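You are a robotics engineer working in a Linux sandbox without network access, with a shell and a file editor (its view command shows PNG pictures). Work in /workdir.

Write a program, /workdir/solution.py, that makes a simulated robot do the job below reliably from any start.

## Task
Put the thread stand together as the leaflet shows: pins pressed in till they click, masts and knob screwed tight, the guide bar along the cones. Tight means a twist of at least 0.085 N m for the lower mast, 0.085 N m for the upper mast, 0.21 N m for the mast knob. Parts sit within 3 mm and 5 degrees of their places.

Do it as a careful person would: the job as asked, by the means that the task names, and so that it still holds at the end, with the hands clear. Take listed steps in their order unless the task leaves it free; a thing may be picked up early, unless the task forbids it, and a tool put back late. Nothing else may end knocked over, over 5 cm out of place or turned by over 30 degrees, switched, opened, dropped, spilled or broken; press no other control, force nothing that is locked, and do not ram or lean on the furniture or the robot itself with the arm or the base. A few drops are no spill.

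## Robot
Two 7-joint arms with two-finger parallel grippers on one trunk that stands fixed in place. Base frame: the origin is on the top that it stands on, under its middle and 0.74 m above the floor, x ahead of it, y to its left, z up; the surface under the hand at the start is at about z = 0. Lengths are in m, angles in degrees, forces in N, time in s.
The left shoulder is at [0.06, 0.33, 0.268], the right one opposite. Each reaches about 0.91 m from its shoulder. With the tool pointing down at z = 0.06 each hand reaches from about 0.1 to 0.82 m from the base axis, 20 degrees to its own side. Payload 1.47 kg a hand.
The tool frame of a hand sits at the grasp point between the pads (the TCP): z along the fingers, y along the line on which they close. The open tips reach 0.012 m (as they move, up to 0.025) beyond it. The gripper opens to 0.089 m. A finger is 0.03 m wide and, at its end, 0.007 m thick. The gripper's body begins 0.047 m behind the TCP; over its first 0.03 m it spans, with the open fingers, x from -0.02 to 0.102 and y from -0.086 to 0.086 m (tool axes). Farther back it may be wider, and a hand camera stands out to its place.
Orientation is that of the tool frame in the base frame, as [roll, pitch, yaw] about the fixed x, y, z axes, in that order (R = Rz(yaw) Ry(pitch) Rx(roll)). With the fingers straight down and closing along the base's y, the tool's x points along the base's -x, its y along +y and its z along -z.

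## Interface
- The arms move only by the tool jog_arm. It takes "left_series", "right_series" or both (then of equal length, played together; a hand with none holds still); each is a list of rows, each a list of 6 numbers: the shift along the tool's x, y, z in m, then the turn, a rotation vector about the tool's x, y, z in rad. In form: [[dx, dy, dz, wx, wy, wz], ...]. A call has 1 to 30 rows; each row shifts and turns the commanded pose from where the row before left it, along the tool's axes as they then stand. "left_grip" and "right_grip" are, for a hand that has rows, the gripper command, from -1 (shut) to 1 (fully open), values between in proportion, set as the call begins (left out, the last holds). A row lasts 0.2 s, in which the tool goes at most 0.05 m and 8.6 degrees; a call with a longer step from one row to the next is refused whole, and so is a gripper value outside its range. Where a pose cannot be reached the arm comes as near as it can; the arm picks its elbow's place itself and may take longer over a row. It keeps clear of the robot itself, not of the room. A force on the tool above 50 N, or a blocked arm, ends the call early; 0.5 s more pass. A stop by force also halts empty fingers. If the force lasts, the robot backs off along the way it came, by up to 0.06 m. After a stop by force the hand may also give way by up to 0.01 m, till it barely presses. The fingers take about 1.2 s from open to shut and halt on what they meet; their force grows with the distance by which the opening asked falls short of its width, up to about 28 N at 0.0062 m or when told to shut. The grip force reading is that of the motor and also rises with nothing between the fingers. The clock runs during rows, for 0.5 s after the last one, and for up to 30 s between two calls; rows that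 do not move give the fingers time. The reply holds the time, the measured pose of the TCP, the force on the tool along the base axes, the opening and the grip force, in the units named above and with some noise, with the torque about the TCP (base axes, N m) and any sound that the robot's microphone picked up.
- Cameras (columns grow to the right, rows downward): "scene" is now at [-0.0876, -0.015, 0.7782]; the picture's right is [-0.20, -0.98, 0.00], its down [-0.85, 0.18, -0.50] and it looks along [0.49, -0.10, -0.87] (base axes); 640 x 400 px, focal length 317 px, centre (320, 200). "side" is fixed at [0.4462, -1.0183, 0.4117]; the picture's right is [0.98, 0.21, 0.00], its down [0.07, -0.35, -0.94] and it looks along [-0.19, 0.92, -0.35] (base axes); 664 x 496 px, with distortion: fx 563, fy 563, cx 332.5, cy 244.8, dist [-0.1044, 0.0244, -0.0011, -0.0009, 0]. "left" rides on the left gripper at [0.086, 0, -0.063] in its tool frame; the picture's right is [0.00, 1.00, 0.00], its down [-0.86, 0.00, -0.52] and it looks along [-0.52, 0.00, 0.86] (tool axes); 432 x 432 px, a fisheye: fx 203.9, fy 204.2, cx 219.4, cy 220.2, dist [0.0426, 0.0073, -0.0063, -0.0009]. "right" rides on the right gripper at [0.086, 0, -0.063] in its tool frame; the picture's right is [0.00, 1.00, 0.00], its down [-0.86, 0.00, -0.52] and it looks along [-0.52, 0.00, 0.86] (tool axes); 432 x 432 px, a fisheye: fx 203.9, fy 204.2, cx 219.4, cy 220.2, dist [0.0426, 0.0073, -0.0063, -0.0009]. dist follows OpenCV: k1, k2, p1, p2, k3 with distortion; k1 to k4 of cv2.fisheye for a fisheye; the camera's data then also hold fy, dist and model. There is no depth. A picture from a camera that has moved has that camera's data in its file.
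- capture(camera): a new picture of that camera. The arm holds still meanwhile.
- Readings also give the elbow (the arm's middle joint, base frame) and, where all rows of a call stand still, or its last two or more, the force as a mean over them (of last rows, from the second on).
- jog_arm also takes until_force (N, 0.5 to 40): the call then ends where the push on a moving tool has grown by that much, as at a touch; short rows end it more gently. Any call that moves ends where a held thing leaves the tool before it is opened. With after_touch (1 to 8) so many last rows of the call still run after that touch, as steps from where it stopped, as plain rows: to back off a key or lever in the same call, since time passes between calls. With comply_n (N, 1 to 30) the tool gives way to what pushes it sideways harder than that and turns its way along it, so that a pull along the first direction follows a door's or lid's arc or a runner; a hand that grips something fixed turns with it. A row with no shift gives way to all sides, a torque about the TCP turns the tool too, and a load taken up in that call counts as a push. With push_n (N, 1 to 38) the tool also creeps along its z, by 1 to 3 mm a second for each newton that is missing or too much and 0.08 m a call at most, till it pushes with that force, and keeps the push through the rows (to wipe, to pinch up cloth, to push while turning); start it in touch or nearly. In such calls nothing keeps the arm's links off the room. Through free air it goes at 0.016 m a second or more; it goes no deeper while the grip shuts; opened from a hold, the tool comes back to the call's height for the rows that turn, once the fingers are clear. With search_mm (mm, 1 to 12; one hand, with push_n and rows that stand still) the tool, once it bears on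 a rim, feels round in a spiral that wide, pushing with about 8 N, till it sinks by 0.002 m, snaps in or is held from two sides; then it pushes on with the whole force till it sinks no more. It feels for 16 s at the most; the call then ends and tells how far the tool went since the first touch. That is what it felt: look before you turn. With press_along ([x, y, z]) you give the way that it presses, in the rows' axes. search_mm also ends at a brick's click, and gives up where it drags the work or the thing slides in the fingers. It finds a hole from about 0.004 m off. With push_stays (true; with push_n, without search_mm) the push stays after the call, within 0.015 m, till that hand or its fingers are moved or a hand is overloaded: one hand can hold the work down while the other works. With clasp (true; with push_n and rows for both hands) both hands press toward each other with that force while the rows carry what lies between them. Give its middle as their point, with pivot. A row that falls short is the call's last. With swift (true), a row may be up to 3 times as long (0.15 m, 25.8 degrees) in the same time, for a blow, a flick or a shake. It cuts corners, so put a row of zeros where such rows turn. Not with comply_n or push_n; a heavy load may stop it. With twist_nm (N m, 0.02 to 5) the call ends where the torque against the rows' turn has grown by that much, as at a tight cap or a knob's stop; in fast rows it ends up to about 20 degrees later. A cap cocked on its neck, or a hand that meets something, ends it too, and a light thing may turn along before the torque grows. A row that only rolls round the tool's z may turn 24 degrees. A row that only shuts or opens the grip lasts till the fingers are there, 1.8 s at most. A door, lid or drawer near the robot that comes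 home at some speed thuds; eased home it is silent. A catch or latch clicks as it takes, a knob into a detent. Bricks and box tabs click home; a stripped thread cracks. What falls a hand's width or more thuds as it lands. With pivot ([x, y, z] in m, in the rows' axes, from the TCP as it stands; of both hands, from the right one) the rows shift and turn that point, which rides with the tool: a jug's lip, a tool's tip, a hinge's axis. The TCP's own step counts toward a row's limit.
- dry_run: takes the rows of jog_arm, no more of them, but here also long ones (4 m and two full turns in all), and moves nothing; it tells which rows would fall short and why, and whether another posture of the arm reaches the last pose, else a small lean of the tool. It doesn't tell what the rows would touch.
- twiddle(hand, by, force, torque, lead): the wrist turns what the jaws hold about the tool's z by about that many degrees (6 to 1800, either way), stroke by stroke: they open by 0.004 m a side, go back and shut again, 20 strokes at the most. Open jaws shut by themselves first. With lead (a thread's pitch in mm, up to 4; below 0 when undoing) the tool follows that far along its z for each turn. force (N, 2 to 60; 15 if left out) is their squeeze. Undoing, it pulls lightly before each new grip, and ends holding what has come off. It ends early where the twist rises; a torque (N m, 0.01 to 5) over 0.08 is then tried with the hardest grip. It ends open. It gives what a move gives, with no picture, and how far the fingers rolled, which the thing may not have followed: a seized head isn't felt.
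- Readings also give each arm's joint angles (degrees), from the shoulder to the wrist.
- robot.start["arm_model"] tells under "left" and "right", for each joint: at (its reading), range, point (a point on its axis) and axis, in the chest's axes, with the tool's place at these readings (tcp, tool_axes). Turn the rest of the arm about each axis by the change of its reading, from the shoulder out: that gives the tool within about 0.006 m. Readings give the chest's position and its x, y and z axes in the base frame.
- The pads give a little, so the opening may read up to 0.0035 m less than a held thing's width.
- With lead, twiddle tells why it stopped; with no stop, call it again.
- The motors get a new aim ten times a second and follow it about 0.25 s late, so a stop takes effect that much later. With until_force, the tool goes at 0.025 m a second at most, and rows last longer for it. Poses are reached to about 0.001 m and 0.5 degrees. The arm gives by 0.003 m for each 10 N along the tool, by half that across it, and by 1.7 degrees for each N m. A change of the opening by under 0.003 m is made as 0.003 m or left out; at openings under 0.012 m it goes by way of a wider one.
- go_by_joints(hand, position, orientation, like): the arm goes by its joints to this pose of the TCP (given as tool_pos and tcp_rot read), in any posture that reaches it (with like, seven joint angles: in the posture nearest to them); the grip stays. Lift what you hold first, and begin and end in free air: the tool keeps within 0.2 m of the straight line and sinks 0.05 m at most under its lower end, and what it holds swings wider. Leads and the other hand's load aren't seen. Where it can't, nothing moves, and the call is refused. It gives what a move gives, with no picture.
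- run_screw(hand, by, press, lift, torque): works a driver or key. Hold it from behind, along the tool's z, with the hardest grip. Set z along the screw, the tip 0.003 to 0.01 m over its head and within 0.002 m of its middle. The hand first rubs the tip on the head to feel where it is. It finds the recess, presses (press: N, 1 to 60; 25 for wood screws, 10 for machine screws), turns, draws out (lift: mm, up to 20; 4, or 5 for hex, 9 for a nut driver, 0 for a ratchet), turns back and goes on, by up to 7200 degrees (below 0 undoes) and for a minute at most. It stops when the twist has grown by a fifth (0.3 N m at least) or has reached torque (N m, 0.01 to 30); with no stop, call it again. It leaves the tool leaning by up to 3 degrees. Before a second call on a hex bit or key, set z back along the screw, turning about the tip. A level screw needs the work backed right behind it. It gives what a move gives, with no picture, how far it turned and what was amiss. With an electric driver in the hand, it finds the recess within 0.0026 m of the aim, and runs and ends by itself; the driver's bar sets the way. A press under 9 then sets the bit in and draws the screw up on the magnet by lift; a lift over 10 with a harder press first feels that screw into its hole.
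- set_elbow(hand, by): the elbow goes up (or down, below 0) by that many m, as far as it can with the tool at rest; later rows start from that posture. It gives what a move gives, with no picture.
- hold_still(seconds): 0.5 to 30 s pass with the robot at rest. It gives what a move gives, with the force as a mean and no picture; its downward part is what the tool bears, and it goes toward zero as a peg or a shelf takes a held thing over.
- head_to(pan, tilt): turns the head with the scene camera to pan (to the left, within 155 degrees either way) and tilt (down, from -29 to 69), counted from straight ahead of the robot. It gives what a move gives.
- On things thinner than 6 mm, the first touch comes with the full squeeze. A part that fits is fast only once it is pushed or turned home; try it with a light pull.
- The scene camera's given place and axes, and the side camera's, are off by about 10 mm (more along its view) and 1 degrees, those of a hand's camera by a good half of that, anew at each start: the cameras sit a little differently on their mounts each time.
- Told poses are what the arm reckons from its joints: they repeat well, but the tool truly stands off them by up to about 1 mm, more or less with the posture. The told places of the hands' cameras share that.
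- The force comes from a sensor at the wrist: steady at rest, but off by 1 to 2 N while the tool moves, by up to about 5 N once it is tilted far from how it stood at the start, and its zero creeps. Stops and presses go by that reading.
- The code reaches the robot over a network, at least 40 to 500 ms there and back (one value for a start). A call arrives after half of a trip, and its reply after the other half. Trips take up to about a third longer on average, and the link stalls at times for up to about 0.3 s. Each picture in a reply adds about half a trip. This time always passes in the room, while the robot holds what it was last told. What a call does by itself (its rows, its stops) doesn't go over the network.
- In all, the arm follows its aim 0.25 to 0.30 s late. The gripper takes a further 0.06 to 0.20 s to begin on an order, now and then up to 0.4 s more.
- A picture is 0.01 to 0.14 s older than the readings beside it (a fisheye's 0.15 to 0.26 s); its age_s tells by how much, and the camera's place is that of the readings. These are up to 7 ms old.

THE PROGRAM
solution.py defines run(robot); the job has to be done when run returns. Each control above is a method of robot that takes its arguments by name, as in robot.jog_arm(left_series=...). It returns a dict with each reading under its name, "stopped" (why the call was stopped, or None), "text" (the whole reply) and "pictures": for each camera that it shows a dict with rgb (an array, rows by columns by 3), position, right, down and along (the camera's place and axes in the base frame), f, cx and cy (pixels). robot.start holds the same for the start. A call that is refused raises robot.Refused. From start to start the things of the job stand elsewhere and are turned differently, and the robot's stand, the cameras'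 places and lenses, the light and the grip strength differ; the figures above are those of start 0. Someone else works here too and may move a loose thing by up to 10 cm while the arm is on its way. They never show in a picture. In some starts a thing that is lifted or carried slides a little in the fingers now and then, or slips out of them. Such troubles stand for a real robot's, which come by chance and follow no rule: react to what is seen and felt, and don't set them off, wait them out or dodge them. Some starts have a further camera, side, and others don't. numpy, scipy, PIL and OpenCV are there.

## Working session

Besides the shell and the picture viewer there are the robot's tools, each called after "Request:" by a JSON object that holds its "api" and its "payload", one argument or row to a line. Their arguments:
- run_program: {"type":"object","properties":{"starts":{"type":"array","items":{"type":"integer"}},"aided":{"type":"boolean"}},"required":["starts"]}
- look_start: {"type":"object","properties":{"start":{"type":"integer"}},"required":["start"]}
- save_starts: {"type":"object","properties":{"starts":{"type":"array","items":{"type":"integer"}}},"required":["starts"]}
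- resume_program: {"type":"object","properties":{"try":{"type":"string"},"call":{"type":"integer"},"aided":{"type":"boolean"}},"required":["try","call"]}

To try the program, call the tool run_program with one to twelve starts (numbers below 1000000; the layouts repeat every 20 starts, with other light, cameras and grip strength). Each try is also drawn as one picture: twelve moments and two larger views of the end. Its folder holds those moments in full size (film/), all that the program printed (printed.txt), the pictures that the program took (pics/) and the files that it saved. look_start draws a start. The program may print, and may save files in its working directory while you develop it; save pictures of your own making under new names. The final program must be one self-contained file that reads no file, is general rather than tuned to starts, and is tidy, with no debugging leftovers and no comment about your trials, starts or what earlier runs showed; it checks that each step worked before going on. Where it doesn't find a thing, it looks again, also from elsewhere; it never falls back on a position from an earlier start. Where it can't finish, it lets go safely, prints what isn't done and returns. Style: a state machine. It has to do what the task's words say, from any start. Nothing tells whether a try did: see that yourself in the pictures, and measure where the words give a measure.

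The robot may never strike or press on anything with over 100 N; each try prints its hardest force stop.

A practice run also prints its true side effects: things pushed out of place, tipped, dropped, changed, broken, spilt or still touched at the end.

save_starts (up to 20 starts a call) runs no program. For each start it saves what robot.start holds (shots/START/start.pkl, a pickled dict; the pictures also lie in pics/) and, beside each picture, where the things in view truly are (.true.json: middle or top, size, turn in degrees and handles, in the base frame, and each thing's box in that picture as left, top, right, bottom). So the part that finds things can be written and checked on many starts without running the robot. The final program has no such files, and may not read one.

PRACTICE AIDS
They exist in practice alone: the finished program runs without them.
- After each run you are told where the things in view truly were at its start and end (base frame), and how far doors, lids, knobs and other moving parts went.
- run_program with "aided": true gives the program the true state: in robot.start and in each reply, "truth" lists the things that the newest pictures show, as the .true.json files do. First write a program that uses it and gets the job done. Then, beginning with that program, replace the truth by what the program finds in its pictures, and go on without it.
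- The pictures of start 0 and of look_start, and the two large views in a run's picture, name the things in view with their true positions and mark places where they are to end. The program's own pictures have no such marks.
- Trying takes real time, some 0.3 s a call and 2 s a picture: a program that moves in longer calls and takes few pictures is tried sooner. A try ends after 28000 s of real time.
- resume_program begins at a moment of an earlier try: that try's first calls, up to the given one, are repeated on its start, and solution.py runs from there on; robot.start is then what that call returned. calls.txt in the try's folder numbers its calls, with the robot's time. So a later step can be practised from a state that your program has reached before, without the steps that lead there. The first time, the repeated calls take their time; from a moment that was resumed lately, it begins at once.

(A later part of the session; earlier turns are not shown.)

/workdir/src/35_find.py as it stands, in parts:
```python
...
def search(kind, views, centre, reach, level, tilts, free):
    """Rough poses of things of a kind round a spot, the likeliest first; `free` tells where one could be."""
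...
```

```bash
cd /workdir; cat src/60_job*; cat runs/047_start222/printed.txt
```

```text
# ---------------------------------------------------------------- the job

class State(Enum):
    SURVEY = auto()  # calibrate the cameras and note where things are
    NEXT = auto()  # take up the leaflet's next step
    FIND = auto()  # look for its part
    PLAN = auto()  # choose an arm, a grasp and a way to put the part down
    REPLAN = auto()  # choose another way for the part in the hand
    PICK = auto()  # take hold of the part
    TIP_OVER = auto()  # lay the bar flat that stands on its edge
    SET_DOWN = auto()  # where the part can be taken in a better way
    CARRY = auto()  # to over its seat
    LOCATE = auto()  # find the base anew
    FIT = auto()  # put the part on or in
    FASTEN = auto()  # press, screw or turn it home
    CHECK = auto()  # let go and look
    RECOVER = auto()  # after a setback
    REVIEW = auto()  # look over the finished stand
    STOP = auto()


class Job:
    TRIES = 10  # setbacks allowed in one step
    REPAIRS = 5  # times that a step may be taken up again
    MOST_SKEW = 3.0  # of the guide bar

    def __init__(self, robot):
        self.robot, self.table, self.steps = robot, Table(robot), leaflet_steps()
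        self.step = self.arm = self.grasp = self.place = self.trouble = self.failed_in = None
        self.part = None  # the thing that the step is about
        self.last_seen = None  # where to look for it first
        self.to_seat = self.just_seen = self.base_located = self.reviewed = False
        self.lessons, self.repairs = Lessons(), 0

    def run(self):
        state = State.SURVEY
        while state is not State.STOP:
            try:
                state = getattr(self, state.name.lower())()
            except (Setback, self.robot.Refused) as trouble:
                self.trouble, self.failed_in = trouble, self.failed_in if state is State.RECOVER else state
                self.lessons.setbacks += 1
                if self.lessons.setbacks > self.TRIES:
                    state = State.STOP
                elif state is not State.SURVEY:
                    state = State.RECOVER if self.step else State.STOP
        self.finish()

    # -- the held part

    @property
    def holding(self):
        return self.arm is not None and self.arm.laden

    def held(self):
        return Thing(self.step.kind, self.arm.pose @ self.grasp.hold)

    def foot_height(self):
        return self.held().pose[2, 3]

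    def over_seat(self, height):
        """The tool pose that has the held part upright over its seat, its foot at this height."""
        seat, part = self.step.seat(self.table.base, height), (self.place @ self.grasp.hold)[:3, :3]
        rotation = swing(part[:, 2], Z) @ part
        rotation = turn(Z, skew(Thing(self.step.kind, frame(rotation=rotation)), self.table.base)) @ rotation
        return frame(seat[:3, 3], rotation) @ inverse(self.grasp.hold)

    def askew(self, thing):
        return abs(skew(thing, self.table.base)) > self.MOST_SKEW

    def gripped(self):
        return self.arm.opening > 0.55 * self.grasp.width

    def bring(self, goal):
        """Carries the part to a tool pose, and corrects the grasp by what the hand camera shows there."""
        table, arm = self.table, self.arm
        table.go(arm, table.way(arm, arm.pose, goal, arm.bulk, self.part))
        if not self.gripped():
            raise Setback("the part is not in the hand")
        view = arm.look()
        seen = in_fingers(self.held(), arm.pose, view)
        if seen.score > THERE:
            self.grasp.hold = inverse(arm.pose) @ seen.pose
        return view.without([self.held()])

    def lift(self):
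        """Raises the part a little, unless it is fast; along the tool, where the robot's body bars the way up."""
        for way in (Z, self.arm.pose[:3, 2]):
            with suppress(OutOfReach):
                return self.arm.feel(shifted(self.arm.pose, 0.015 * way / way[2]), 10.0) < 0.008
        return False

    def let_go(self):
        self.arm.grip(self.grasp.opening)
        self.arm.cargo = None
        self.arm.move(self.grasp.before(self.arm.pose), rest=2, exact=False)

    def forget_part(self):
        self.table.loose = [thing for thing in self.table.loose if thing is not self.part]

    def note_part(self, thing):
        self.forget_part()
        self.part, self.last_seen = thing, thing.centre
        self.table.loose.append(thing)

    def complete(self):
        self.forget_part()
        self.step.part = Thing(self.step.kind, self.step.seat(self.table.base, self.step.home))
        self.table.fitted.append(self.step.part)
        return State.NEXT

    def reopen(self, step):
        self.table.fitted.remove(step.part)
        self.table.suspect(step)
        step.part = None
        self.repairs += 1

    # -- the states

    def survey(self):
        self.table.survey()
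        return State.NEXT

    def next(self):
        self.step = next((step for step in self.steps if not step.part), None)
        if not self.reviewed and (self.step is None or self.step.kind is BAR):
            return State.REVIEW
        if self.step is None or self.repairs > self.REPAIRS:
            self.trouble = "parts keep leaving their places"
            return State.STOP
        self.lessons, self.just_seen = Lessons(), False
        seat = self.step.seat(self.table.base, 0.0)[:3, 3]
        known = [thing for thing in self.table.loose if thing.kind is self.step.kind]
        self.part = min(known, key=lambda thing: gap(thing.centre, seat) - thing.score, default=None)
        self.last_seen = self.part.centre if self.part else seat
        if self.part and self.part.tilt < 25 and self.part.kind is not KNOB:
            return State.PLAN
        return State.FIND

    def find(self):
        self.forget_part()
        thing = self.table.hunt(self.step, self.last_seen, self.part)
        self.table.suspected = []
        if thing is None:
            self.trouble = f"no {self.step.kind.name} is to be seen"
            return State.STOP
        self.note_part(thing)
        self.just_seen = True
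        if self.step.holds(thing, self.table.base) and not self.step.needs_force and not self.askew(thing):
            return self.complete()
        return State.PLAN

    def plan(self):
        for arm in [arm for arm in self.table.out if arm.askew]:
            self.table.park(arm)
        plan = Planner(self.table, self.step, self.part, self.lessons).from_table()
        self.arm, self.grasp, self.place, self.to_seat = plan.arm, plan.grasp, plan.place, plan.to_seat
        return State.TIP_OVER if self.part.kind is BAR_ON_EDGE else State.PICK

    def replan(self):
        arm = self.arm
        if self.failed_in is State.REPLAN:
            arm.move(shifted(arm.pose, (0.45 - arm.pose[2, 3]) * Z), exact=False)
            arm.straighten(arm.facing(arm.foot + 0.35 * X + 0.45 * Z, 0))
            self.lessons.ruled_out = []
        plan = Planner(self.table, self.step, self.part, self.lessons).from_hand(arm, self.grasp)
        self.place, self.to_seat = plan.place, plan.to_seat
        return State.CARRY if self.to_seat else State.SET_DOWN

    def sight(self):
        """The part's pose as the hand camera shows it just before the grasp."""
        part, view = self.part, self.arm.look()
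        slide = np.array([0.004, 0.004, 0, 0, 0, 3.0 * (part.lying or not part.kind.round)])
        seen = refine(part, [view], slide, reaches=(5, 3, 2))
        if seen.score < THERE or gap(seen.centre, part.centre) > 0.006:
            if self.just_seen and seen.score > THERE / 2:
                return part.pose
            self.table.missed += [part] * self.just_seen
            raise Setback("the part is not where it was")
        if part.views:
            seen = refine(settle(part, part.views + (view,), self.table.supports), [view], slide / 3, reaches=(3, 2))
        known, shown = part.pose[:3, :3], seen.pose[:3, :3]
        rotation = swing(known[:, 2], shown[:, 2]) @ known if part.kind.round else shown
        return frame(seen.centre, rotation) @ frame(-part.kind.middle)

    def reach_in(self):
        """Brings the open fingers round the part, and tells whether they got there."""
        arm, grasp = self.arm, self.grasp
        arm.move(grasp.pose @ frame(Z * (0.022 - grasp.backoff)))
        left = arm.feel(grasp.pose, 6.0)
        if left > 0.002 and clearance(apply(arm.pose, gripper_points(grasp.opening)), [self.table.leaflet]) < 0.013:
            for spread in (0.02, 0.0):  # nudges the leaflet back
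                arm.grip(grasp.opening + spread)
            left = arm.feel(grasp.pose, 6.0)
        return left <= 0.005

    def pick(self):
        table, arm, grasp, self.reviewed = self.table, self.arm, self.grasp, False
        table.go(arm, table.free_way(arm, grasp.before(grasp.pose)), opening=grasp.opening)
        in_place = self.step.holds(self.part, table.base)
        pose = self.part.pose if in_place and self.just_seen else self.sight()
        grasp.pose = pose @ inverse(grasp.hold)
        too_deep = sunk(apply(grasp.pose, gripper_points(grasp.width)), table.supports) + 0.001
        grasp.pose = shifted(grasp.pose, Z * max(0.0, too_deep))
        if not self.reach_in():
            table.missed.append(self.part)
            raise Setback("something is in the fingers' way")
        grasp.hold = inverse(arm.pose) @ pose
        arm.grip(0.0)
        if abs(arm.opening - grasp.width + 0.001) > 0.005:
            table.missed.append(self.part)
            self.let_go()
            raise Setback("the fingers did not close on the part")
        arm.cargo, arm.heard, self.base_located = grasp.load(self.step.kind), "", False
        if in_place:
            return State.FASTEN
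        self.step.rolled = 0.0
        if not self.lift():
            table.missed.append(self.part)
            raise Setback("the part does not come up")
        return State.CARRY if self.to_seat else State.SET_DOWN

    def tip_over(self):
        table, arm, grasp = self.table, self.arm, self.grasp
        table.go(arm, table.free_way(arm, grasp.before(grasp.pose)), opening=grasp.opening)
        tips = apply(inverse(grasp.hold), tip_reach(grasp.opening) * Z)
        astride = shifted(self.sight() @ inverse(grasp.hold), (0.013 - tips[2]) * Z)
        arm.feel(astride, 4.0)
        arm.feel(astride @ frame(0.02 * Y), 6.0)
        table.missed.append(self.part)
        self.forget_part()
        self.part = None
        raise Setback("it stood on its edge and had to be tipped over")

    def set_down(self):
        self.bring(shifted(self.place, HOVER * Z))
        left = self.arm.feel(shifted(self.place, -0.003 * Z), 3.0)
        if left > 0.007 and self.step.kind is PIN and not self.held().lying:
            self.arm.seek(4, 9)
        self.note_part(self.held())
        self.lessons.set_downs += 1
        self.let_go()
        return State.FIND

    def carry(self):
        for _ in range(3):
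            view = self.bring(self.over_seat(self.step.meets + HOVER))
            if gap(self.held().pose[:3, 3], apply(self.table.base, self.step.place)) < 0.006:
                break
        return State.FIT if self.base_located or self.table.base_stands([view]) else State.LOCATE

    def locate(self):
        self.table.find_base(self.arm)
        self.base_located = True
        return State.CARRY

    def fit(self):
        arm, step = self.arm, self.step
        if step.kind is PIN:
            arm.feel(self.over_seat(step.meets - 0.003), 2.0)
            if not arm.seek(4, 15) and self.grasp.lean > step.most_lean:
                self.base_located = True  # the pin has swung in the fingers, so it has to be taken anew
                raise Setback("the pin does not go in")
        else:
            entered = step.meets - 0.008
            for force in (3.0, 8.0):
                if self.foot_height() > max(entered, step.rests) + 0.0018:
                    arm.feel(self.over_seat(entered), force)
            if self.foot_height() > max(entered, step.rests) + 0.0018:
                arm.seek(5, 9)
            arm.feel(self.over_seat(step.rests - 0.004), 6.0)
            if step.rests + step.slack < self.foot_height() < entered:
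                arm.seek(5, 9)
            if self.foot_height() > step.rests + step.slack:
                raise Setback("the part does not go on")
        if not self.gripped():
            raise Setback("the part is not in the hand")
        if step.kind in CONES:
            arm.centre(CONE_PLAY)
        if not step.needs_force or step.kind is PIN and "snap" in arm.heard:
            return State.CHECK
        if self.grasp.lean < step.most_lean:
            return State.FASTEN
        self.note_part(Thing(step.kind, step.seat(self.table.base, step.rests)))
        self.just_seen = False
        self.let_go()
        return State.PLAN

    def press_home(self):
        """Presses ever harder till the click.  Failing that, fingers that rest on the collar tell the depth."""
        arm = self.arm
        for force in np.minimum(np.arange(12, 80, 4), 40):
            if "snap" not in arm.heard:
                arm.press(force)
        tips = arm.pose[2, 3] - tip_reach(arm.opening)
        for _ in range(4):
            if np.linalg.norm(arm.force) > 5:
                arm.press(0)
        if not self.gripped() or "snap" not in arm.heard and abs(tips - self.step.home - PIN_COLLAR) > 0.002:
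            raise Setback("the pin did not click")
        return State.CHECK

    def screw_home(self):
        """Screws in short spells, between which the fingers, having worked their way down, are raised again."""
        arm, step, bar = self.arm, self.step, self.steps[-2]
        level = step.home + step.grips[0][1] / 1000 + 0.011
        arm.cargo, self.last_seen = None, apply(self.table.base, step.place)
        for _ in range(10):
            rolled, tight = arm.screw(750, step.torque + 0.06)
            step.rolled += rolled
            if tight and step.rolled > 0.6 * 360 * (step.rests - step.home) / PITCH:
                arm.nip_up(step.torque + 0.1)
                return State.CHECK
            if rolled < 90 and not tight:  # the wrist has no room to turn
                break
            raised = shifted(arm.pose, max(0.0, level - arm.pose[2, 3]) * Z)
            if bar.part:  # it can be set right only while the knob is loose
                arm.move(self.grasp.before(raised), rest=2)
                seen = self.table.on_seat(bar, [arm.look()])
                if seen.score > THERE and self.askew(seen):
                    self.note_part(Thing(step.kind, step.seat(self.table.base, step.home)))
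                    self.reopen(bar)
                    return State.NEXT
            arm.move(raised)
        raise Setback("the thread does not tighten")

    def turn_home(self):
        pivot, start = self.step.seat(self.table.base, 0.0), self.arm.pose
        angles = np.linspace(0, skew(self.held(), self.table.base), 20)
        self.arm.move(*(turned_about(pivot, Z, angle) @ start for angle in angles))
        return State.CHECK

    def fasten(self):
        if self.step.torque:
            return self.screw_home()
        return self.press_home() if self.step.needs_force else self.turn_home()

    def check(self):
        table, step = self.table, self.step
        self.let_go()
        self.last_seen = apply(table.base, step.place)
        if step.kind is not PIN:
            seen = table.on_seat(step, [self.arm.look()])
            if seen.score < THERE or not step.holds(seen, table.base) or self.askew(seen):
                raise Setback("the part is not in its place")
        return self.complete()

    def recover(self):
        print(f"Setback with the {self.step.name}: {self.trouble}")
        arm, barred = self.arm, isinstance(self.trouble, (OutOfReach, Overload))
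        if barred and self.failed_in in (State.PICK, State.TIP_OVER, State.SET_DOWN, State.CARRY):
            self.lessons.ruled_out.append((arm, self.place if self.holding else self.grasp.pose))
        if self.failed_in in (State.FIT, State.FASTEN) and not isinstance(self.trouble, Dropped):
            self.lessons.fumbled.append(arm)
        if self.failed_in is State.PLAN:  # the arms' postures may be to blame
            self.lessons.ruled_out, self.table.out = [], list(self.table.arms)
        in_hand = self.holding and self.gripped() and not isinstance(self.trouble, Dropped)
        raised = in_hand and self.lift()
        if in_hand and self.failed_in not in (State.PICK, State.FIT, State.FASTEN):
            return State.REPLAN
        if raised:
            if self.to_seat and not self.base_located and not barred:
                return State.LOCATE
            self.place, self.to_seat = self.grasp.pose, False
            return State.SET_DOWN
        if self.holding:
            self.forget_part()
            self.part, self.last_seen = None, arm.pose[:3, 3]
        if self.holding or self.failed_in in (State.PICK, State.TIP_OVER, State.FASTEN):
            self.let_go()
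        self.table.suspect(self.step)
        if self.failed_in in (State.FASTEN, State.CHECK):
            self.table.find_base(arm)
        return State.FIND

    def review(self):
        """Takes up again the steps whose parts are no longer in place."""
        table, self.reviewed = self.table, True
        views = table.views_of(table.base[:3, 3], 0.3)
        for step in [step for step in self.steps if step.part and step.kind in (CUSHION, *CONES, BAR) and views]:
            overhead = [thing for thing in table.fitted if thing.kind is BAR and thing is not step.part]
            seen = table.on_seat(step, [view.without(overhead) for view in views])
            if step.kind is not BAR and seen.score < THERE - 0.05:
                self.reopen(step)
            elif seen.score > THERE and abs(skew(seen, table.base)) > 5:
                step.part, self.trouble = None, "it is clamped askew"
                return State.STOP
        return State.NEXT

    def finish(self):
        """Puts down what is still held, takes the hands away and tells what is left to do."""
        regardless = suppress(Setback, self.robot.Refused)
        if self.holding and self.gripped():
            with regardless:
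                self.arm.feel(shifted(self.arm.pose, -self.held().bottom * Z), 3.0)
            with regardless:
                self.let_go()
        for arm in list(self.table.out):
            with regardless:
                self.table.park(arm)
        left = [step.name for step in self.steps if not step.part]
        print(f"Not done: {', '.join(left)} ({self.trouble})" if left else "The thread stand is together.")


def run(robot):
    Job(robot).run()
Setback with the yellow cone: stopped in row 5 (right hand): the held thing left the tool; the commanded pose is now the measured one
Setback with the yellow cone: the part does not go on
The thread stand is together.
```

View /workdir/runs/047_start222/film.png

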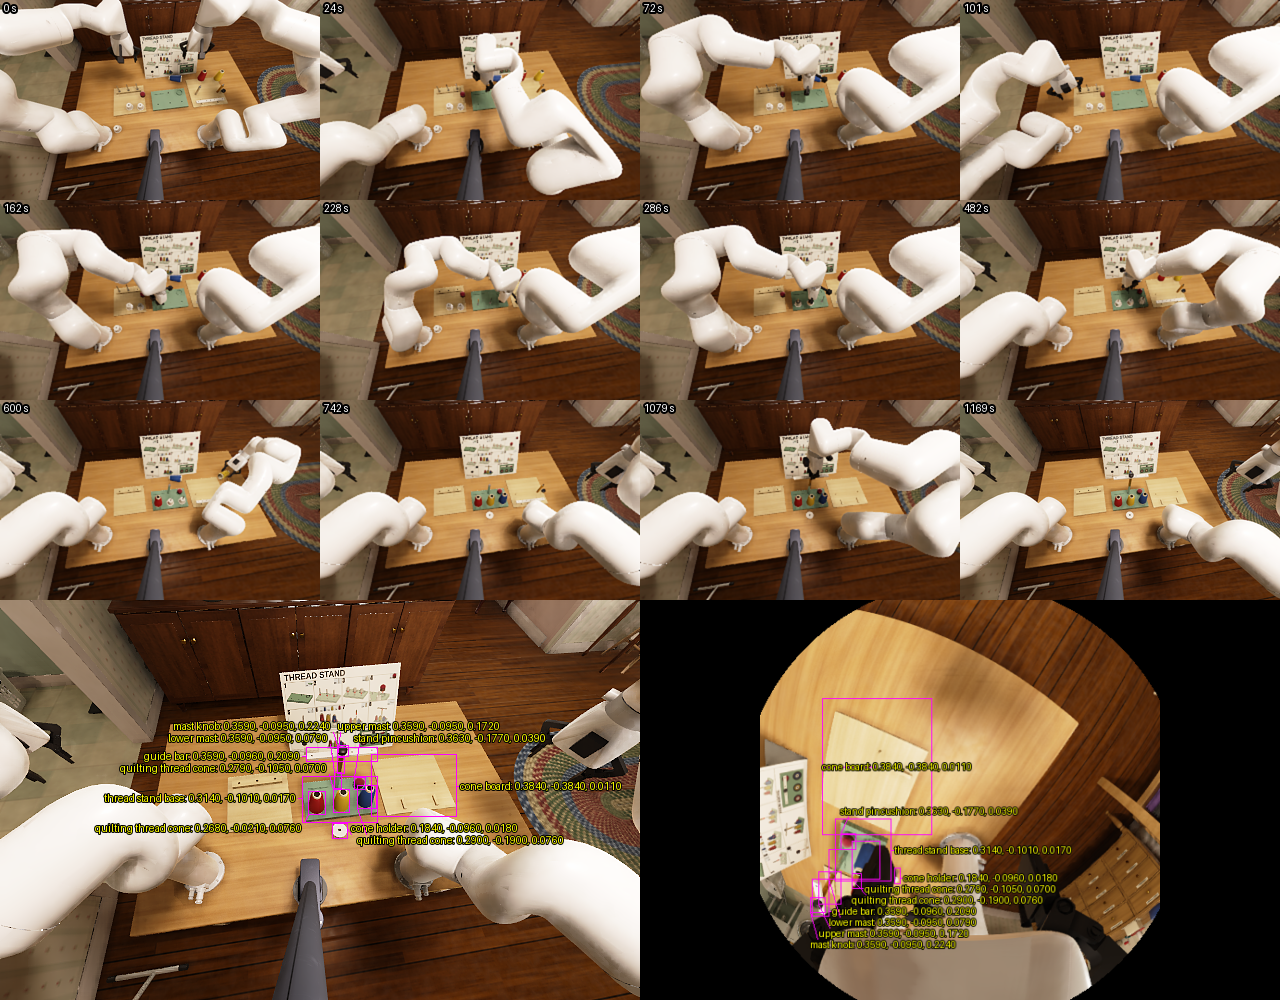

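```bash
cd /workdir; awk -F'[ \t]+' '{print}' runs/047_start222/calls.txt | head -3 | cut -c1-200; grep -n "" runs/047_start222/calls.txt | python3 -c "
import sys,re
for l in sys.stdin:
    m=re.search(r'([0-9]+\.[0-9]) ?s',l)
    if m and 575<float(m.group(1))<745: print(l.rstrip()[:170])
"; cat dev/callpics.py
```

```text
1 0.1 s dry_run
2 6.8 s jog_arm
3 8.4 s jog_arm
235:235 575.1 s jog_arm
236:236 575.3 s capture
237:237 575.5 s dry_run
238:238 579.8 s jog_arm
239:239 579.9 s capture
240:240 580.1 s dry_run
241:241 584.4 s jog_arm
242:242 584.5 s capture
243:243 590.1 s dry_run
244:244 595.9 s jog_arm
245:245 596.1 s capture
246:246 597.2 s jog_arm
247:247 600.4 s jog_arm
248:248 602.5 s jog_arm
249:249 604.5 s jog_arm
250:250 611.0 s jog_arm
251:251 611.1 s capture
252:252 614.9 s jog_arm
253:253 618.3 s jog_arm
254:254 635.5 s jog_arm
255:255 637.6 s jog_arm
256:256 637.7 s dry_run
257:257 641.6 s jog_arm
258:258 641.7 s capture
259:259 641.9 s dry_run
260:260 646.2 s jog_arm
261:261 646.3 s capture
262:262 646.5 s dry_run
263:263 650.8 s jog_arm
264:264 650.9 s capture
265:265 657.1 s jog_arm
266:266 657.4 s capture
267:267 658.9 s jog_arm
268:268 659.0 s capture
269:269 662.8 s jog_arm
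270:270 666.7 s jog_arm
271:271 668.0 s jog_arm
272:272 669.2 s jog_arm
273:273 670.5 s jog_arm
274:274 671.9 s jog_arm
275:275 673.2 s jog_arm
276:276 674.0 s jog_arm
277:277 675.3 s jog_arm
278:278 676.7 s jog_arm
279:279 676.8 s capture
280:280 677.1 s dry_run
281:281 680.2 s jog_arm
282:282 680.4 s capture
283:283 680.6 s dry_run
284:284 684.8 s jog_arm
285:285 684.9 s capture
286:286 685.1 s dry_run
287:287 689.4 s jog_arm
288:288 689.5 s capture
289:289 693.9 s dry_run
290:290 697.7 s jog_arm
291:291 698.7 s dry_run
292:292 704.6 s jog_arm
293:293 704.7 s capture
294:294 705.8 s jog_arm
295:295 708.8 s jog_arm
296:296 710.8 s jog_arm
297:297 712.9 s jog_arm
298:298 718.8 s jog_arm
299:299 718.9 s capture
300:300 722.8 s jog_arm
301:301 726.7 s jog_arm
302:302 727.9 s jog_arm
303:303 729.2 s jog_arm
304:304 730.4 s jog_arm
305:305 731.7 s jog_arm
306:306 732.9 s jog_arm
307:307 733.8 s jog_arm
308:308 735.1 s jog_arm
309:309 736.5 s jog_arm
310:310 736.6 s capture
311:311 736.9 s dry_run
312:312 742.4 s jog_arm
313:313 743.0 s dry_run
import sys,glob,cv2,numpy as np
run=sys.argv[1]; want=[int(a) for a in sys.argv[2:]]
f=sorted(glob.glob(f'/workdir/runs/{run}/pics/*.png'),key=lambda p:int(p.split('/')[-1].split('_')[0]))
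f=[p for p in f if not p.split('/')[-1].startswith('000_')]
L=[l.split() for l in open(f'/workdir/runs/{run}/calls.txt')]
C=[(int(l[0]),l[1]) for l in L if l[3]=='capture']
ims=[]
for w in want:
    i=next(i for i,c in enumerate(C) if c[0]>=w)
    im=cv2.resize(cv2.imread(f[i]),(432,432)); cv2.putText(im,f'{C[i][0]} {C[i][1]}s {f[i].split("/")[-1]}',(4,14),0,.5,(0,255,255),1); ims.append(im)
while len(ims)%3: ims.append(ims[0]*0)
cv2.imwrite('/tmp/m.png',np.vstack([np.hstack(ims[i:i+3]) for i in range(0,len(ims),3)]))
```

```bash
cd /workdir; cat src/50_cell*
```

```text
# ---------------------------------------------------------------- the table and the moves over it

LIKELY, SURE = 0.33, 0.43  # strict scores at which a thing may be there, and at which the search for it ends
THERE = 0.4  # the plain score that bears out a thing where it is expected
CLOSE, HIGH = 0.165, 0.26  # heights of the tool for a look


class Table:
    """What is known to stand on the table, and the moves and looks that keep clear of it."""

    def __init__(self, robot):
        self.robot = robot
        readings = dict(robot.start)
        self.arms = [Arm(robot, name, readings) for name in ("right", "left")]
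        self.out = list(self.arms)  # the arms that are not parked
        self.robot_parts = [Thing(COLUMN, frame(arm.foot)) for arm in self.arms] + [Thing(POST, np.eye(4))]
        self.base = np.eye(4)
        self.leaflet = Thing(UNSEEN, np.eye(4))
        self.boards, self.racks, self.loose, self.fitted = [], [], [], []
        self.missed = []  # sightings at which the fingers found nothing
        self.suspected = []  # parts that may or may not be on their seats
        self.first_views = []  # from before anything was moved

    @property
    def supports(self):
        return [Thing(SLAB, self.base)] + self.boards

    def obstacles(self, but=None):
        things = ([self.leaflet, Thing(STAND, self.base)] + self.robot_parts + self.racks + self.loose + self.fitted
                  + self.suspected)
        return [thing for thing in things if thing is not but]

    def suspect(self, step):
        self.suspected.append(Thing(step.kind if step.kind.round else SWEEP, step.seat(self.base, step.meets)))

    def lay_bys(self, part):
        """(cost, point) for some level spots between the robot and the leaflet with room for a part."""
        size, spots = min(part.kind.size, 0.06), []
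        obstacles, patch = self.obstacles(but=part), np.vstack([Drum.RING * (size + 0.008), 0 * Z])
        for x, y in itertools.product(np.arange(-0.38, 0.39, 0.02), np.arange(-0.12, 0.21, 0.02)):
            spot = apply(self.base, (x, y, 0.0))
            levels = ground(spot + patch, self.supports)
            if spot[0] > 0.12 and np.ptp(levels) == 0 and levels[0] < BASE_TOP:
                spot[2] = levels[0]
                room = clearance(spot[None] + 0.01 * Z, obstacles, 0.2) - size
                ease = min(abs(gap(spot, arm.foot) - 0.34) for arm in self.arms)
                faint = spot[2] > 0 and part.kind is PIN  # on a pale board
                if room > 0.015:
                    spots.append((2 - 20 * min(room, 0.1) + 6 * ease + 2 * faint + gap(spot, part.centre), spot))
        kept = []
        for cost, spot in sorted(spots, key=lambda entry: entry[0]):
            if all(gap(spot, other) > 0.08 for _, other in kept):
                kept.append((cost, spot))
        return kept[:4]

    # -- moving

    def in_the_way(self, but):
        """The obstacles that the robot does not avoid by itself."""
        return [thing for thing in self.obstacles(but) if thing not in self.robot_parts]

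    def allows(self, arm, goals, but=None):
        """Whether an arm can go through these goals with its forearm clear of everything."""
        forearm = arm.forearm(goals)
        room = min(clearance(forearm, self.in_the_way(but), FOREARM), forearm[:, 2].min() - BASE_TOP)
        return room >= FOREARM and arm.reaches(goals)

    def way(self, arm, start, goal, points, but=None):
        """Waypoints for the tool, with these points riding on it, that pass over everything between."""
        near = step_between(start, goal)
        if np.linalg.norm(near[:3]) < 0.02 and np.linalg.norm(near[3:]) < 0.2:
            return [goal]
        obstacles, room = self.in_the_way(but), SWING if but and but.kind is BAR else 0.0
        for floor in (CRUISE, 0.16, 0.2, 0.25, 0.3):
            up, down = (arm.way_up(pose, points, floor, room) for pose in (start, goal))
            across = up + arm.way_out(up[-1], goal) + (down + arm.way_out(down[-1], start))[::-1]
            swept = np.vstack([apply(pose, points) for pose in arm.route(across[1:], 0.02, 12, across[0])])
            if clearance(swept, obstacles, 0.015) >= 0.015 and swept[:, 2].min() > CRUISE - 0.02:
                break
        return across + [goal]

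    def free_way(self, arm, goal):
        return self.way(arm, arm.pose, goal, arm.bulk)

    def park(self, arm):
        spots = [arm.facing(arm.foot + 0.3 * heading(angle * arm.side) + 0.33 * Z, 0) for angle in (55, 35, 75)]
        straight_up = [shifted(arm.pose, max(0.0, 0.38 - arm.pose[2, 3]) * Z)]
        arm.move(*next(filter(arm.reaches, (self.free_way(arm, spot) for spot in spots)), straight_up), exact=False)
        if (arm.askew or not any(alike(arm.pose, spot) for spot in spots)) and arm.pose[2, 3] > 0.25:
            arm.straighten(spots[0])
        self.out.remove(arm)

    def make_room(self, arm):
        """Parks the other arm."""
        for other in [other for other in self.out if other is not arm]:
            self.park(other)

    def go(self, arm, way, **options):
        self.make_room(arm)
        self.out = [arm]
        arm.move(*way, rest=2, **options)

    # -- looking

    def look_at(self, arm, point, roll):
        """A view from about this point, or None if the arm cannot get there."""
        self.make_room(arm)
        outward, near = flat(point - arm.foot), gap(point, arm.foot)
        for push, lift in itertools.product((0.0, 0.06, -0.1), (0.0, 0.05, 0.12)):
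            pose = arm.facing(point + unit(outward) * max(0.2 - near + max(push, 0), push) + lift * Z, roll)
            points = apply(pose, arm.bulk)
            if clearance(points, self.obstacles()) > 0.02 and points[:, 2].min() > CRUISE:
                way = self.free_way(arm, pose)
                if self.allows(arm, way):
                    self.go(arm, way, opening=None if arm.laden else OPEN, exact=False)
                    view = arm.look()
                    if arm.laden:
                        view.blank(apply(arm.pose, arm.cargo))
                    return view
        return None

    def look_round(self, arm, shots):
        """Views for (point, roll) pairs, taken in the order that is nearest for the wrist."""
        if abs(shots[-1][1] - arm.roll(arm.pose)) < abs(shots[0][1] - arm.roll(arm.pose)):
            shots = shots[::-1]
        return [view for view in (self.look_at(arm, *shot) for shot in shots) if view]

    def views_of(self, point, height, arm=None):
        """Views of a spot from three sides, by the arm that is best placed."""
        arms = sorted(self.arms, key=lambda arm: abs(gap(point, arm.foot) - 0.33) - 0.08 * (arm in self.out))
        views = []
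        for arm in [arm] if arm else arms:
            if len(views) < 2:
                views += self.look_round(arm, [(flat(point) + Z * height, roll) for roll in (-100, 0, 100)])
        return views

    def overview(self):
        """Finds the base and the leaflet, roughly, with the head camera."""
        for head in (None, (0, 62), (-25, 55), (25, 55), (0, 45)):
            if head:
                self.robot.head_to(pan=head[0], tilt=head[1])
            view = View(self.robot.capture(camera="scene")["pictures"]["scene"])
            base = spot_base(view)
            if base is not None:
                view.correct(np.eye(4), colour_cast([view], base))
                sheet = spot_flat(LEAFLET, [view], apply(base, -0.28 * Y), 0.3, turns(base, 30, 30))
                if sheet:
                    self.base, self.leaflet = base, Thing(EASEL, sheet.pose)
                    return
        raise Setback("the base and the leaflet are not in sight")

    def calibrate(self, arm):
        """Calibrates an arm's camera on the base; returns the base's pose and the views."""
        centre, views = flat(self.base[:3, 3]), []
        for rolls in ((-105, -35, 35, 105), (70, 0, -70)):
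            views += self.look_round(arm, [(centre - 0.03 * heading(bearing(centre - arm.foot) + roll) + Z * z, roll)
                                           for roll, z in zip(rolls, itertools.cycle((0.22, 0.165)))])
            if len(views) > 2:
                base, mount, share = calibrate(views, self.base)
                if share > 0.65:
                    arm.mount, arm.tint = mount, colour_cast(views, base)
                    for view in views:
                        view.correct(arm.mount, arm.tint)
                    return base, views
        raise Setback(f"the {arm.name} camera does not make out the base")

    def place_leaflet(self, views):
        sheet = refine(Thing(LEAFLET, self.leaflet.pose), views, [0.02, 0.02, 0, 0, 0, 3], reaches=(16, 12, 8, 5, 2, 2))
        if sheet.score > 0.4:
            self.leaflet = Thing(EASEL, sheet.pose)

    def base_stands(self, views):
        """Whether the views show the base where it is thought to be, or too little of it to tell."""
        slab, views = Thing(SLAB, self.base), [view.without(self.fitted) for view in views]
        if sum(agreement(slab, view)[1] for view in views) < 0.25:
            return True
        return verdict(slab, views) > max(0.6, refine(slab, views, [0.003, 0.003, 0, 0, 0, 1]).score - 0.1)

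    def move_base(self, pose):
        for thing in self.fitted:
            thing.pose = pose @ inverse(self.base) @ thing.pose
        self.base = pose

    def find_base(self, arm):
        """Finds the base anew, with what is on it, if it has moved."""
        views = self.views_of(self.base[:3, 3], 0.24, arm)
        if self.base_stands(views):
            return
        slab = spot_flat(SLAB, views, self.base[:3, 3], 0.3, turns(self.base, 45))
        if slab is None:
            raise Setback("the base is not in sight")
        self.move_base(slab.pose)
        views = [view.without(self.fitted) for view in views]
        self.move_base(refine(slab, views, [0.002, 0.002, 0, 0, 0, 1], reaches=(3, 2, 2)).pose)

    def could_be(self, thing):
        """Whether there is room for a thing where it seems to be."""
        sideways, ahead, _ = apply(inverse(self.leaflet.pose), flat(thing.centre))
        if abs(sideways) < 0.21 and -0.14 < ahead < 0.02 * (thing.kind.colour is white):
            return False
        if sum(other.kind is thing.kind and gap(other.centre, thing.centre) < 0.015 for other in self.missed) > 1:
            return False
        core = thing.centre + (apply(thing.pose, thing.kind.corners[::5]) - thing.centre) * 0.4
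        others = self.robot_parts + self.fitted + self.loose
        return all(np.mean(other.distance(core) < 0.002) < 0.3 for other in others
                   if gap(other.centre, thing.centre) < other.kind.size + thing.kind.size)

    def spot(self, kind, views, centre, reach, tilts, guess=None):
        """Likely things of a kind round a spot that are not known yet, the best first."""
        rough = [guess] if guess and guess.kind is kind else []
        for tilt in tilts:
            level = kind.perch if kind.perch and not tilt else 0.004
            rough += search(kind, views, centre, reach, level, [tilt], self.could_be)
        if reach < 0.3:
            rough += search(kind, views, centre, reach, 0.004 if kind is BAR else BASE_TOP, tilts, self.could_be)
        found = [settle(thing, views, self.supports, (4, 2, 2) if kind.thin else (8, 4, 2, 2)) for thing in rough]
        found += [settle(lengthwise(thing, views), views, self.supports)
                  for thing in distinct(found, 0.01)[:5] if not kind.round or kind.thin and thing.lying]
        found = list(filter(self.could_be, found))
        for thing in found:
            if thing.fallen:  # edges and shadows can look like that too, but were there before
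                before = sorted(self.first_views, key=lambda view: gap(view.eye, thing.centre))[:4]
                thing.score -= max(0.0, verdict(thing, before, strict=True) - 0.25)
        return [thing for thing in distinct(found, 0.025) if thing.score > LIKELY]

    def survey(self):
        """Calibrates both cameras and notes what lies on either side of the base."""
        for arm in self.out[::-1]:
            self.park(arm)
        self.overview()
        views, bases = [], []
        for arm, spots in zip(self.arms, (((-0.24, -0.03), (-0.38, -0.1)), ((0.24, -0.05), (0.34, 0.05)))):
            base, more = self.calibrate(arm)
            if not bases:
                self.leaflet.pose = shifted(self.leaflet.pose, base[:3, 3] - self.base[:3, 3])
            self.base, bases, views = base, bases + [base], views + more
            self.place_leaflet(views)
            near, far = (apply(self.base, (*spot, 0.2)) for spot in spots)
            views += self.look_round(arm, [(near, roll) for roll in (-100, 0, 100)])
            views += self.look_round(arm, [(far + 0.04 * Z, roll) for roll in (-60, 60)])
        self.base, self.first_views = bases[0] @ twisted(step_between(*bases) / 2), views
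        self.place_leaflet(views)
        for side, board, kinds in ((1, PIN_BOARD, (HOLDER, CUSHION, PIN)),
                                   (-1, CONE_BOARD, (*CONES, BAR, UPPER_MAST, KNOB, LOWER_MAST))):
            centre = apply(self.base, (0.3 * side, -0.03, 0))
            nearest = sorted(views, key=lambda view: gap(view.eye, centre))[:7]
            self.boards += filter(None, [spot_flat(board, nearest, centre, 0.25, turns(self.base, 10))])
            for kind in kinds:
                found = self.spot(kind, nearest, centre, 0.3, kind.tilts[:1 if kind.thin or kind.perch else None])
                self.loose += found[:3 if kind in (PIN, HOLDER) else 1]
                for view in nearest:
                    view.maps.clear()
        self.racks = ([Thing(RACK, frame(pin.pose[:3, 3], self.base[:3, :3])) for pin in self.loose if pin.kind is PIN]
                      + [Thing(PEG, mast.pose) for mast in self.loose if mast.kind in (LOWER_MAST, UPPER_MAST)]
                      + [Thing(RESTS, bar.pose) for bar in self.loose if bar.kind is BAR])

    def on_seat(self, step, views):
        """The step's part as the views show it on its seat."""
        guesses = [Thing(step.kind, step.seat(self.base, height) @ frame(rotation=turn(Z, yaw)))
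                   for height in {step.home, step.rests} for yaw in ([0] if step.kind.round else range(0, 180, 3))]
        best = max(guesses, key=lambda thing: verdict(thing, views))
        return refine(best, views, [0.001, 0.001, 0.0025, 1, 1, 3 * (not step.kind.round)], reaches=(4, 2, 2))

    def study(self, step, point, height, earlier=None):
        """Looks at a spot from three sides; returns the likely new parts for the step there, the best first."""
        views = self.views_of(point, height)
        if earlier and len(views) < 2:
            views += earlier.views
        kinds = (BAR, BAR_ON_EDGE) if step.kind is BAR else (step.kind,)
        found = [thing for kind in kinds if views
                 for thing in self.spot(kind, views, point, height * 0.95, kind.tilts, earlier)]
        for thing in found:
            if earlier and gap(thing.centre, earlier.centre) < 0.004:  # two sightings bear each other out
                thing.score = max(thing.score, (thing.score + earlier.score) / 2)
        if views and gap(point, apply(self.base, step.place)) < 0.6 * height:
            seated = self.on_seat(step, views)
            seated.score = verdict(seated, views, strict=True)
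            if seated.score > max([SURE - 0.05] + [thing.score - 0.1 for thing in found]):
                return [seated]
        return sorted(found, key=lambda thing: -thing.score)

    def hunt(self, step, point, known):
        """Looks for a step's part round a point first, then all over the table; returns it, or None."""
        spots = [apply(self.base, (x, y, 0)) for x in (-0.5, -0.25, 0.0, 0.25, 0.5) for y in (-0.15, 0.1)]
        looks = [(point, CLOSE, replace(known, views=()))] if known else []
        looks += [(spot, HIGH, None) for spot in sorted([point] + spots, key=lambda spot: gap(spot, point))]
        tried, best = [], None
        for spot, height, earlier in looks:
            for thing in self.study(step, spot, height, earlier)[:2]:
                seated = step.holds(thing, self.base)
                if not seated and any(gap(thing.centre, centre) < 0.03 for centre in tried):
                    continue
                tried.append(thing.centre)
                settled = seated or height == CLOSE and gap(thing.centre, spot) < 0.08
                found = [thing] if settled else self.study(step, thing.centre, CLOSE, thing)[:1]
                best = max(filter(None, [best, *found]), key=lambda thing: thing.score, default=None)
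                if best and best.score > SURE:
                    return best
        return best
```

```bash
cd /workdir; python3 dev/callpics.py 047_start222 225 231 236 242 245 251 258 261 264 266 268 279; sed -n 218,235p runs/047_start222/calls.txt | tr '\n' ';'
```

```text
218 541.4 s jog_arm;219 545.3 s jog_arm;220 547.3 s jog_arm;221 549.5 s jog_arm;222 551.0 s jog_arm;223 552.9 s jog_arm;224 554.5 s jog_arm;225 554.8 s dry_run;226 559.2 s jog_arm;227 559.3 s capture;228 559.5 s dry_run;229 563.8 s jog_arm;230 563.9 s capture;231 564.1 s dry_run;232 568.4 s jog_arm;233 568.5 s capture;234 572.9 s dry_run;235 575.1 s jog_arm;
```

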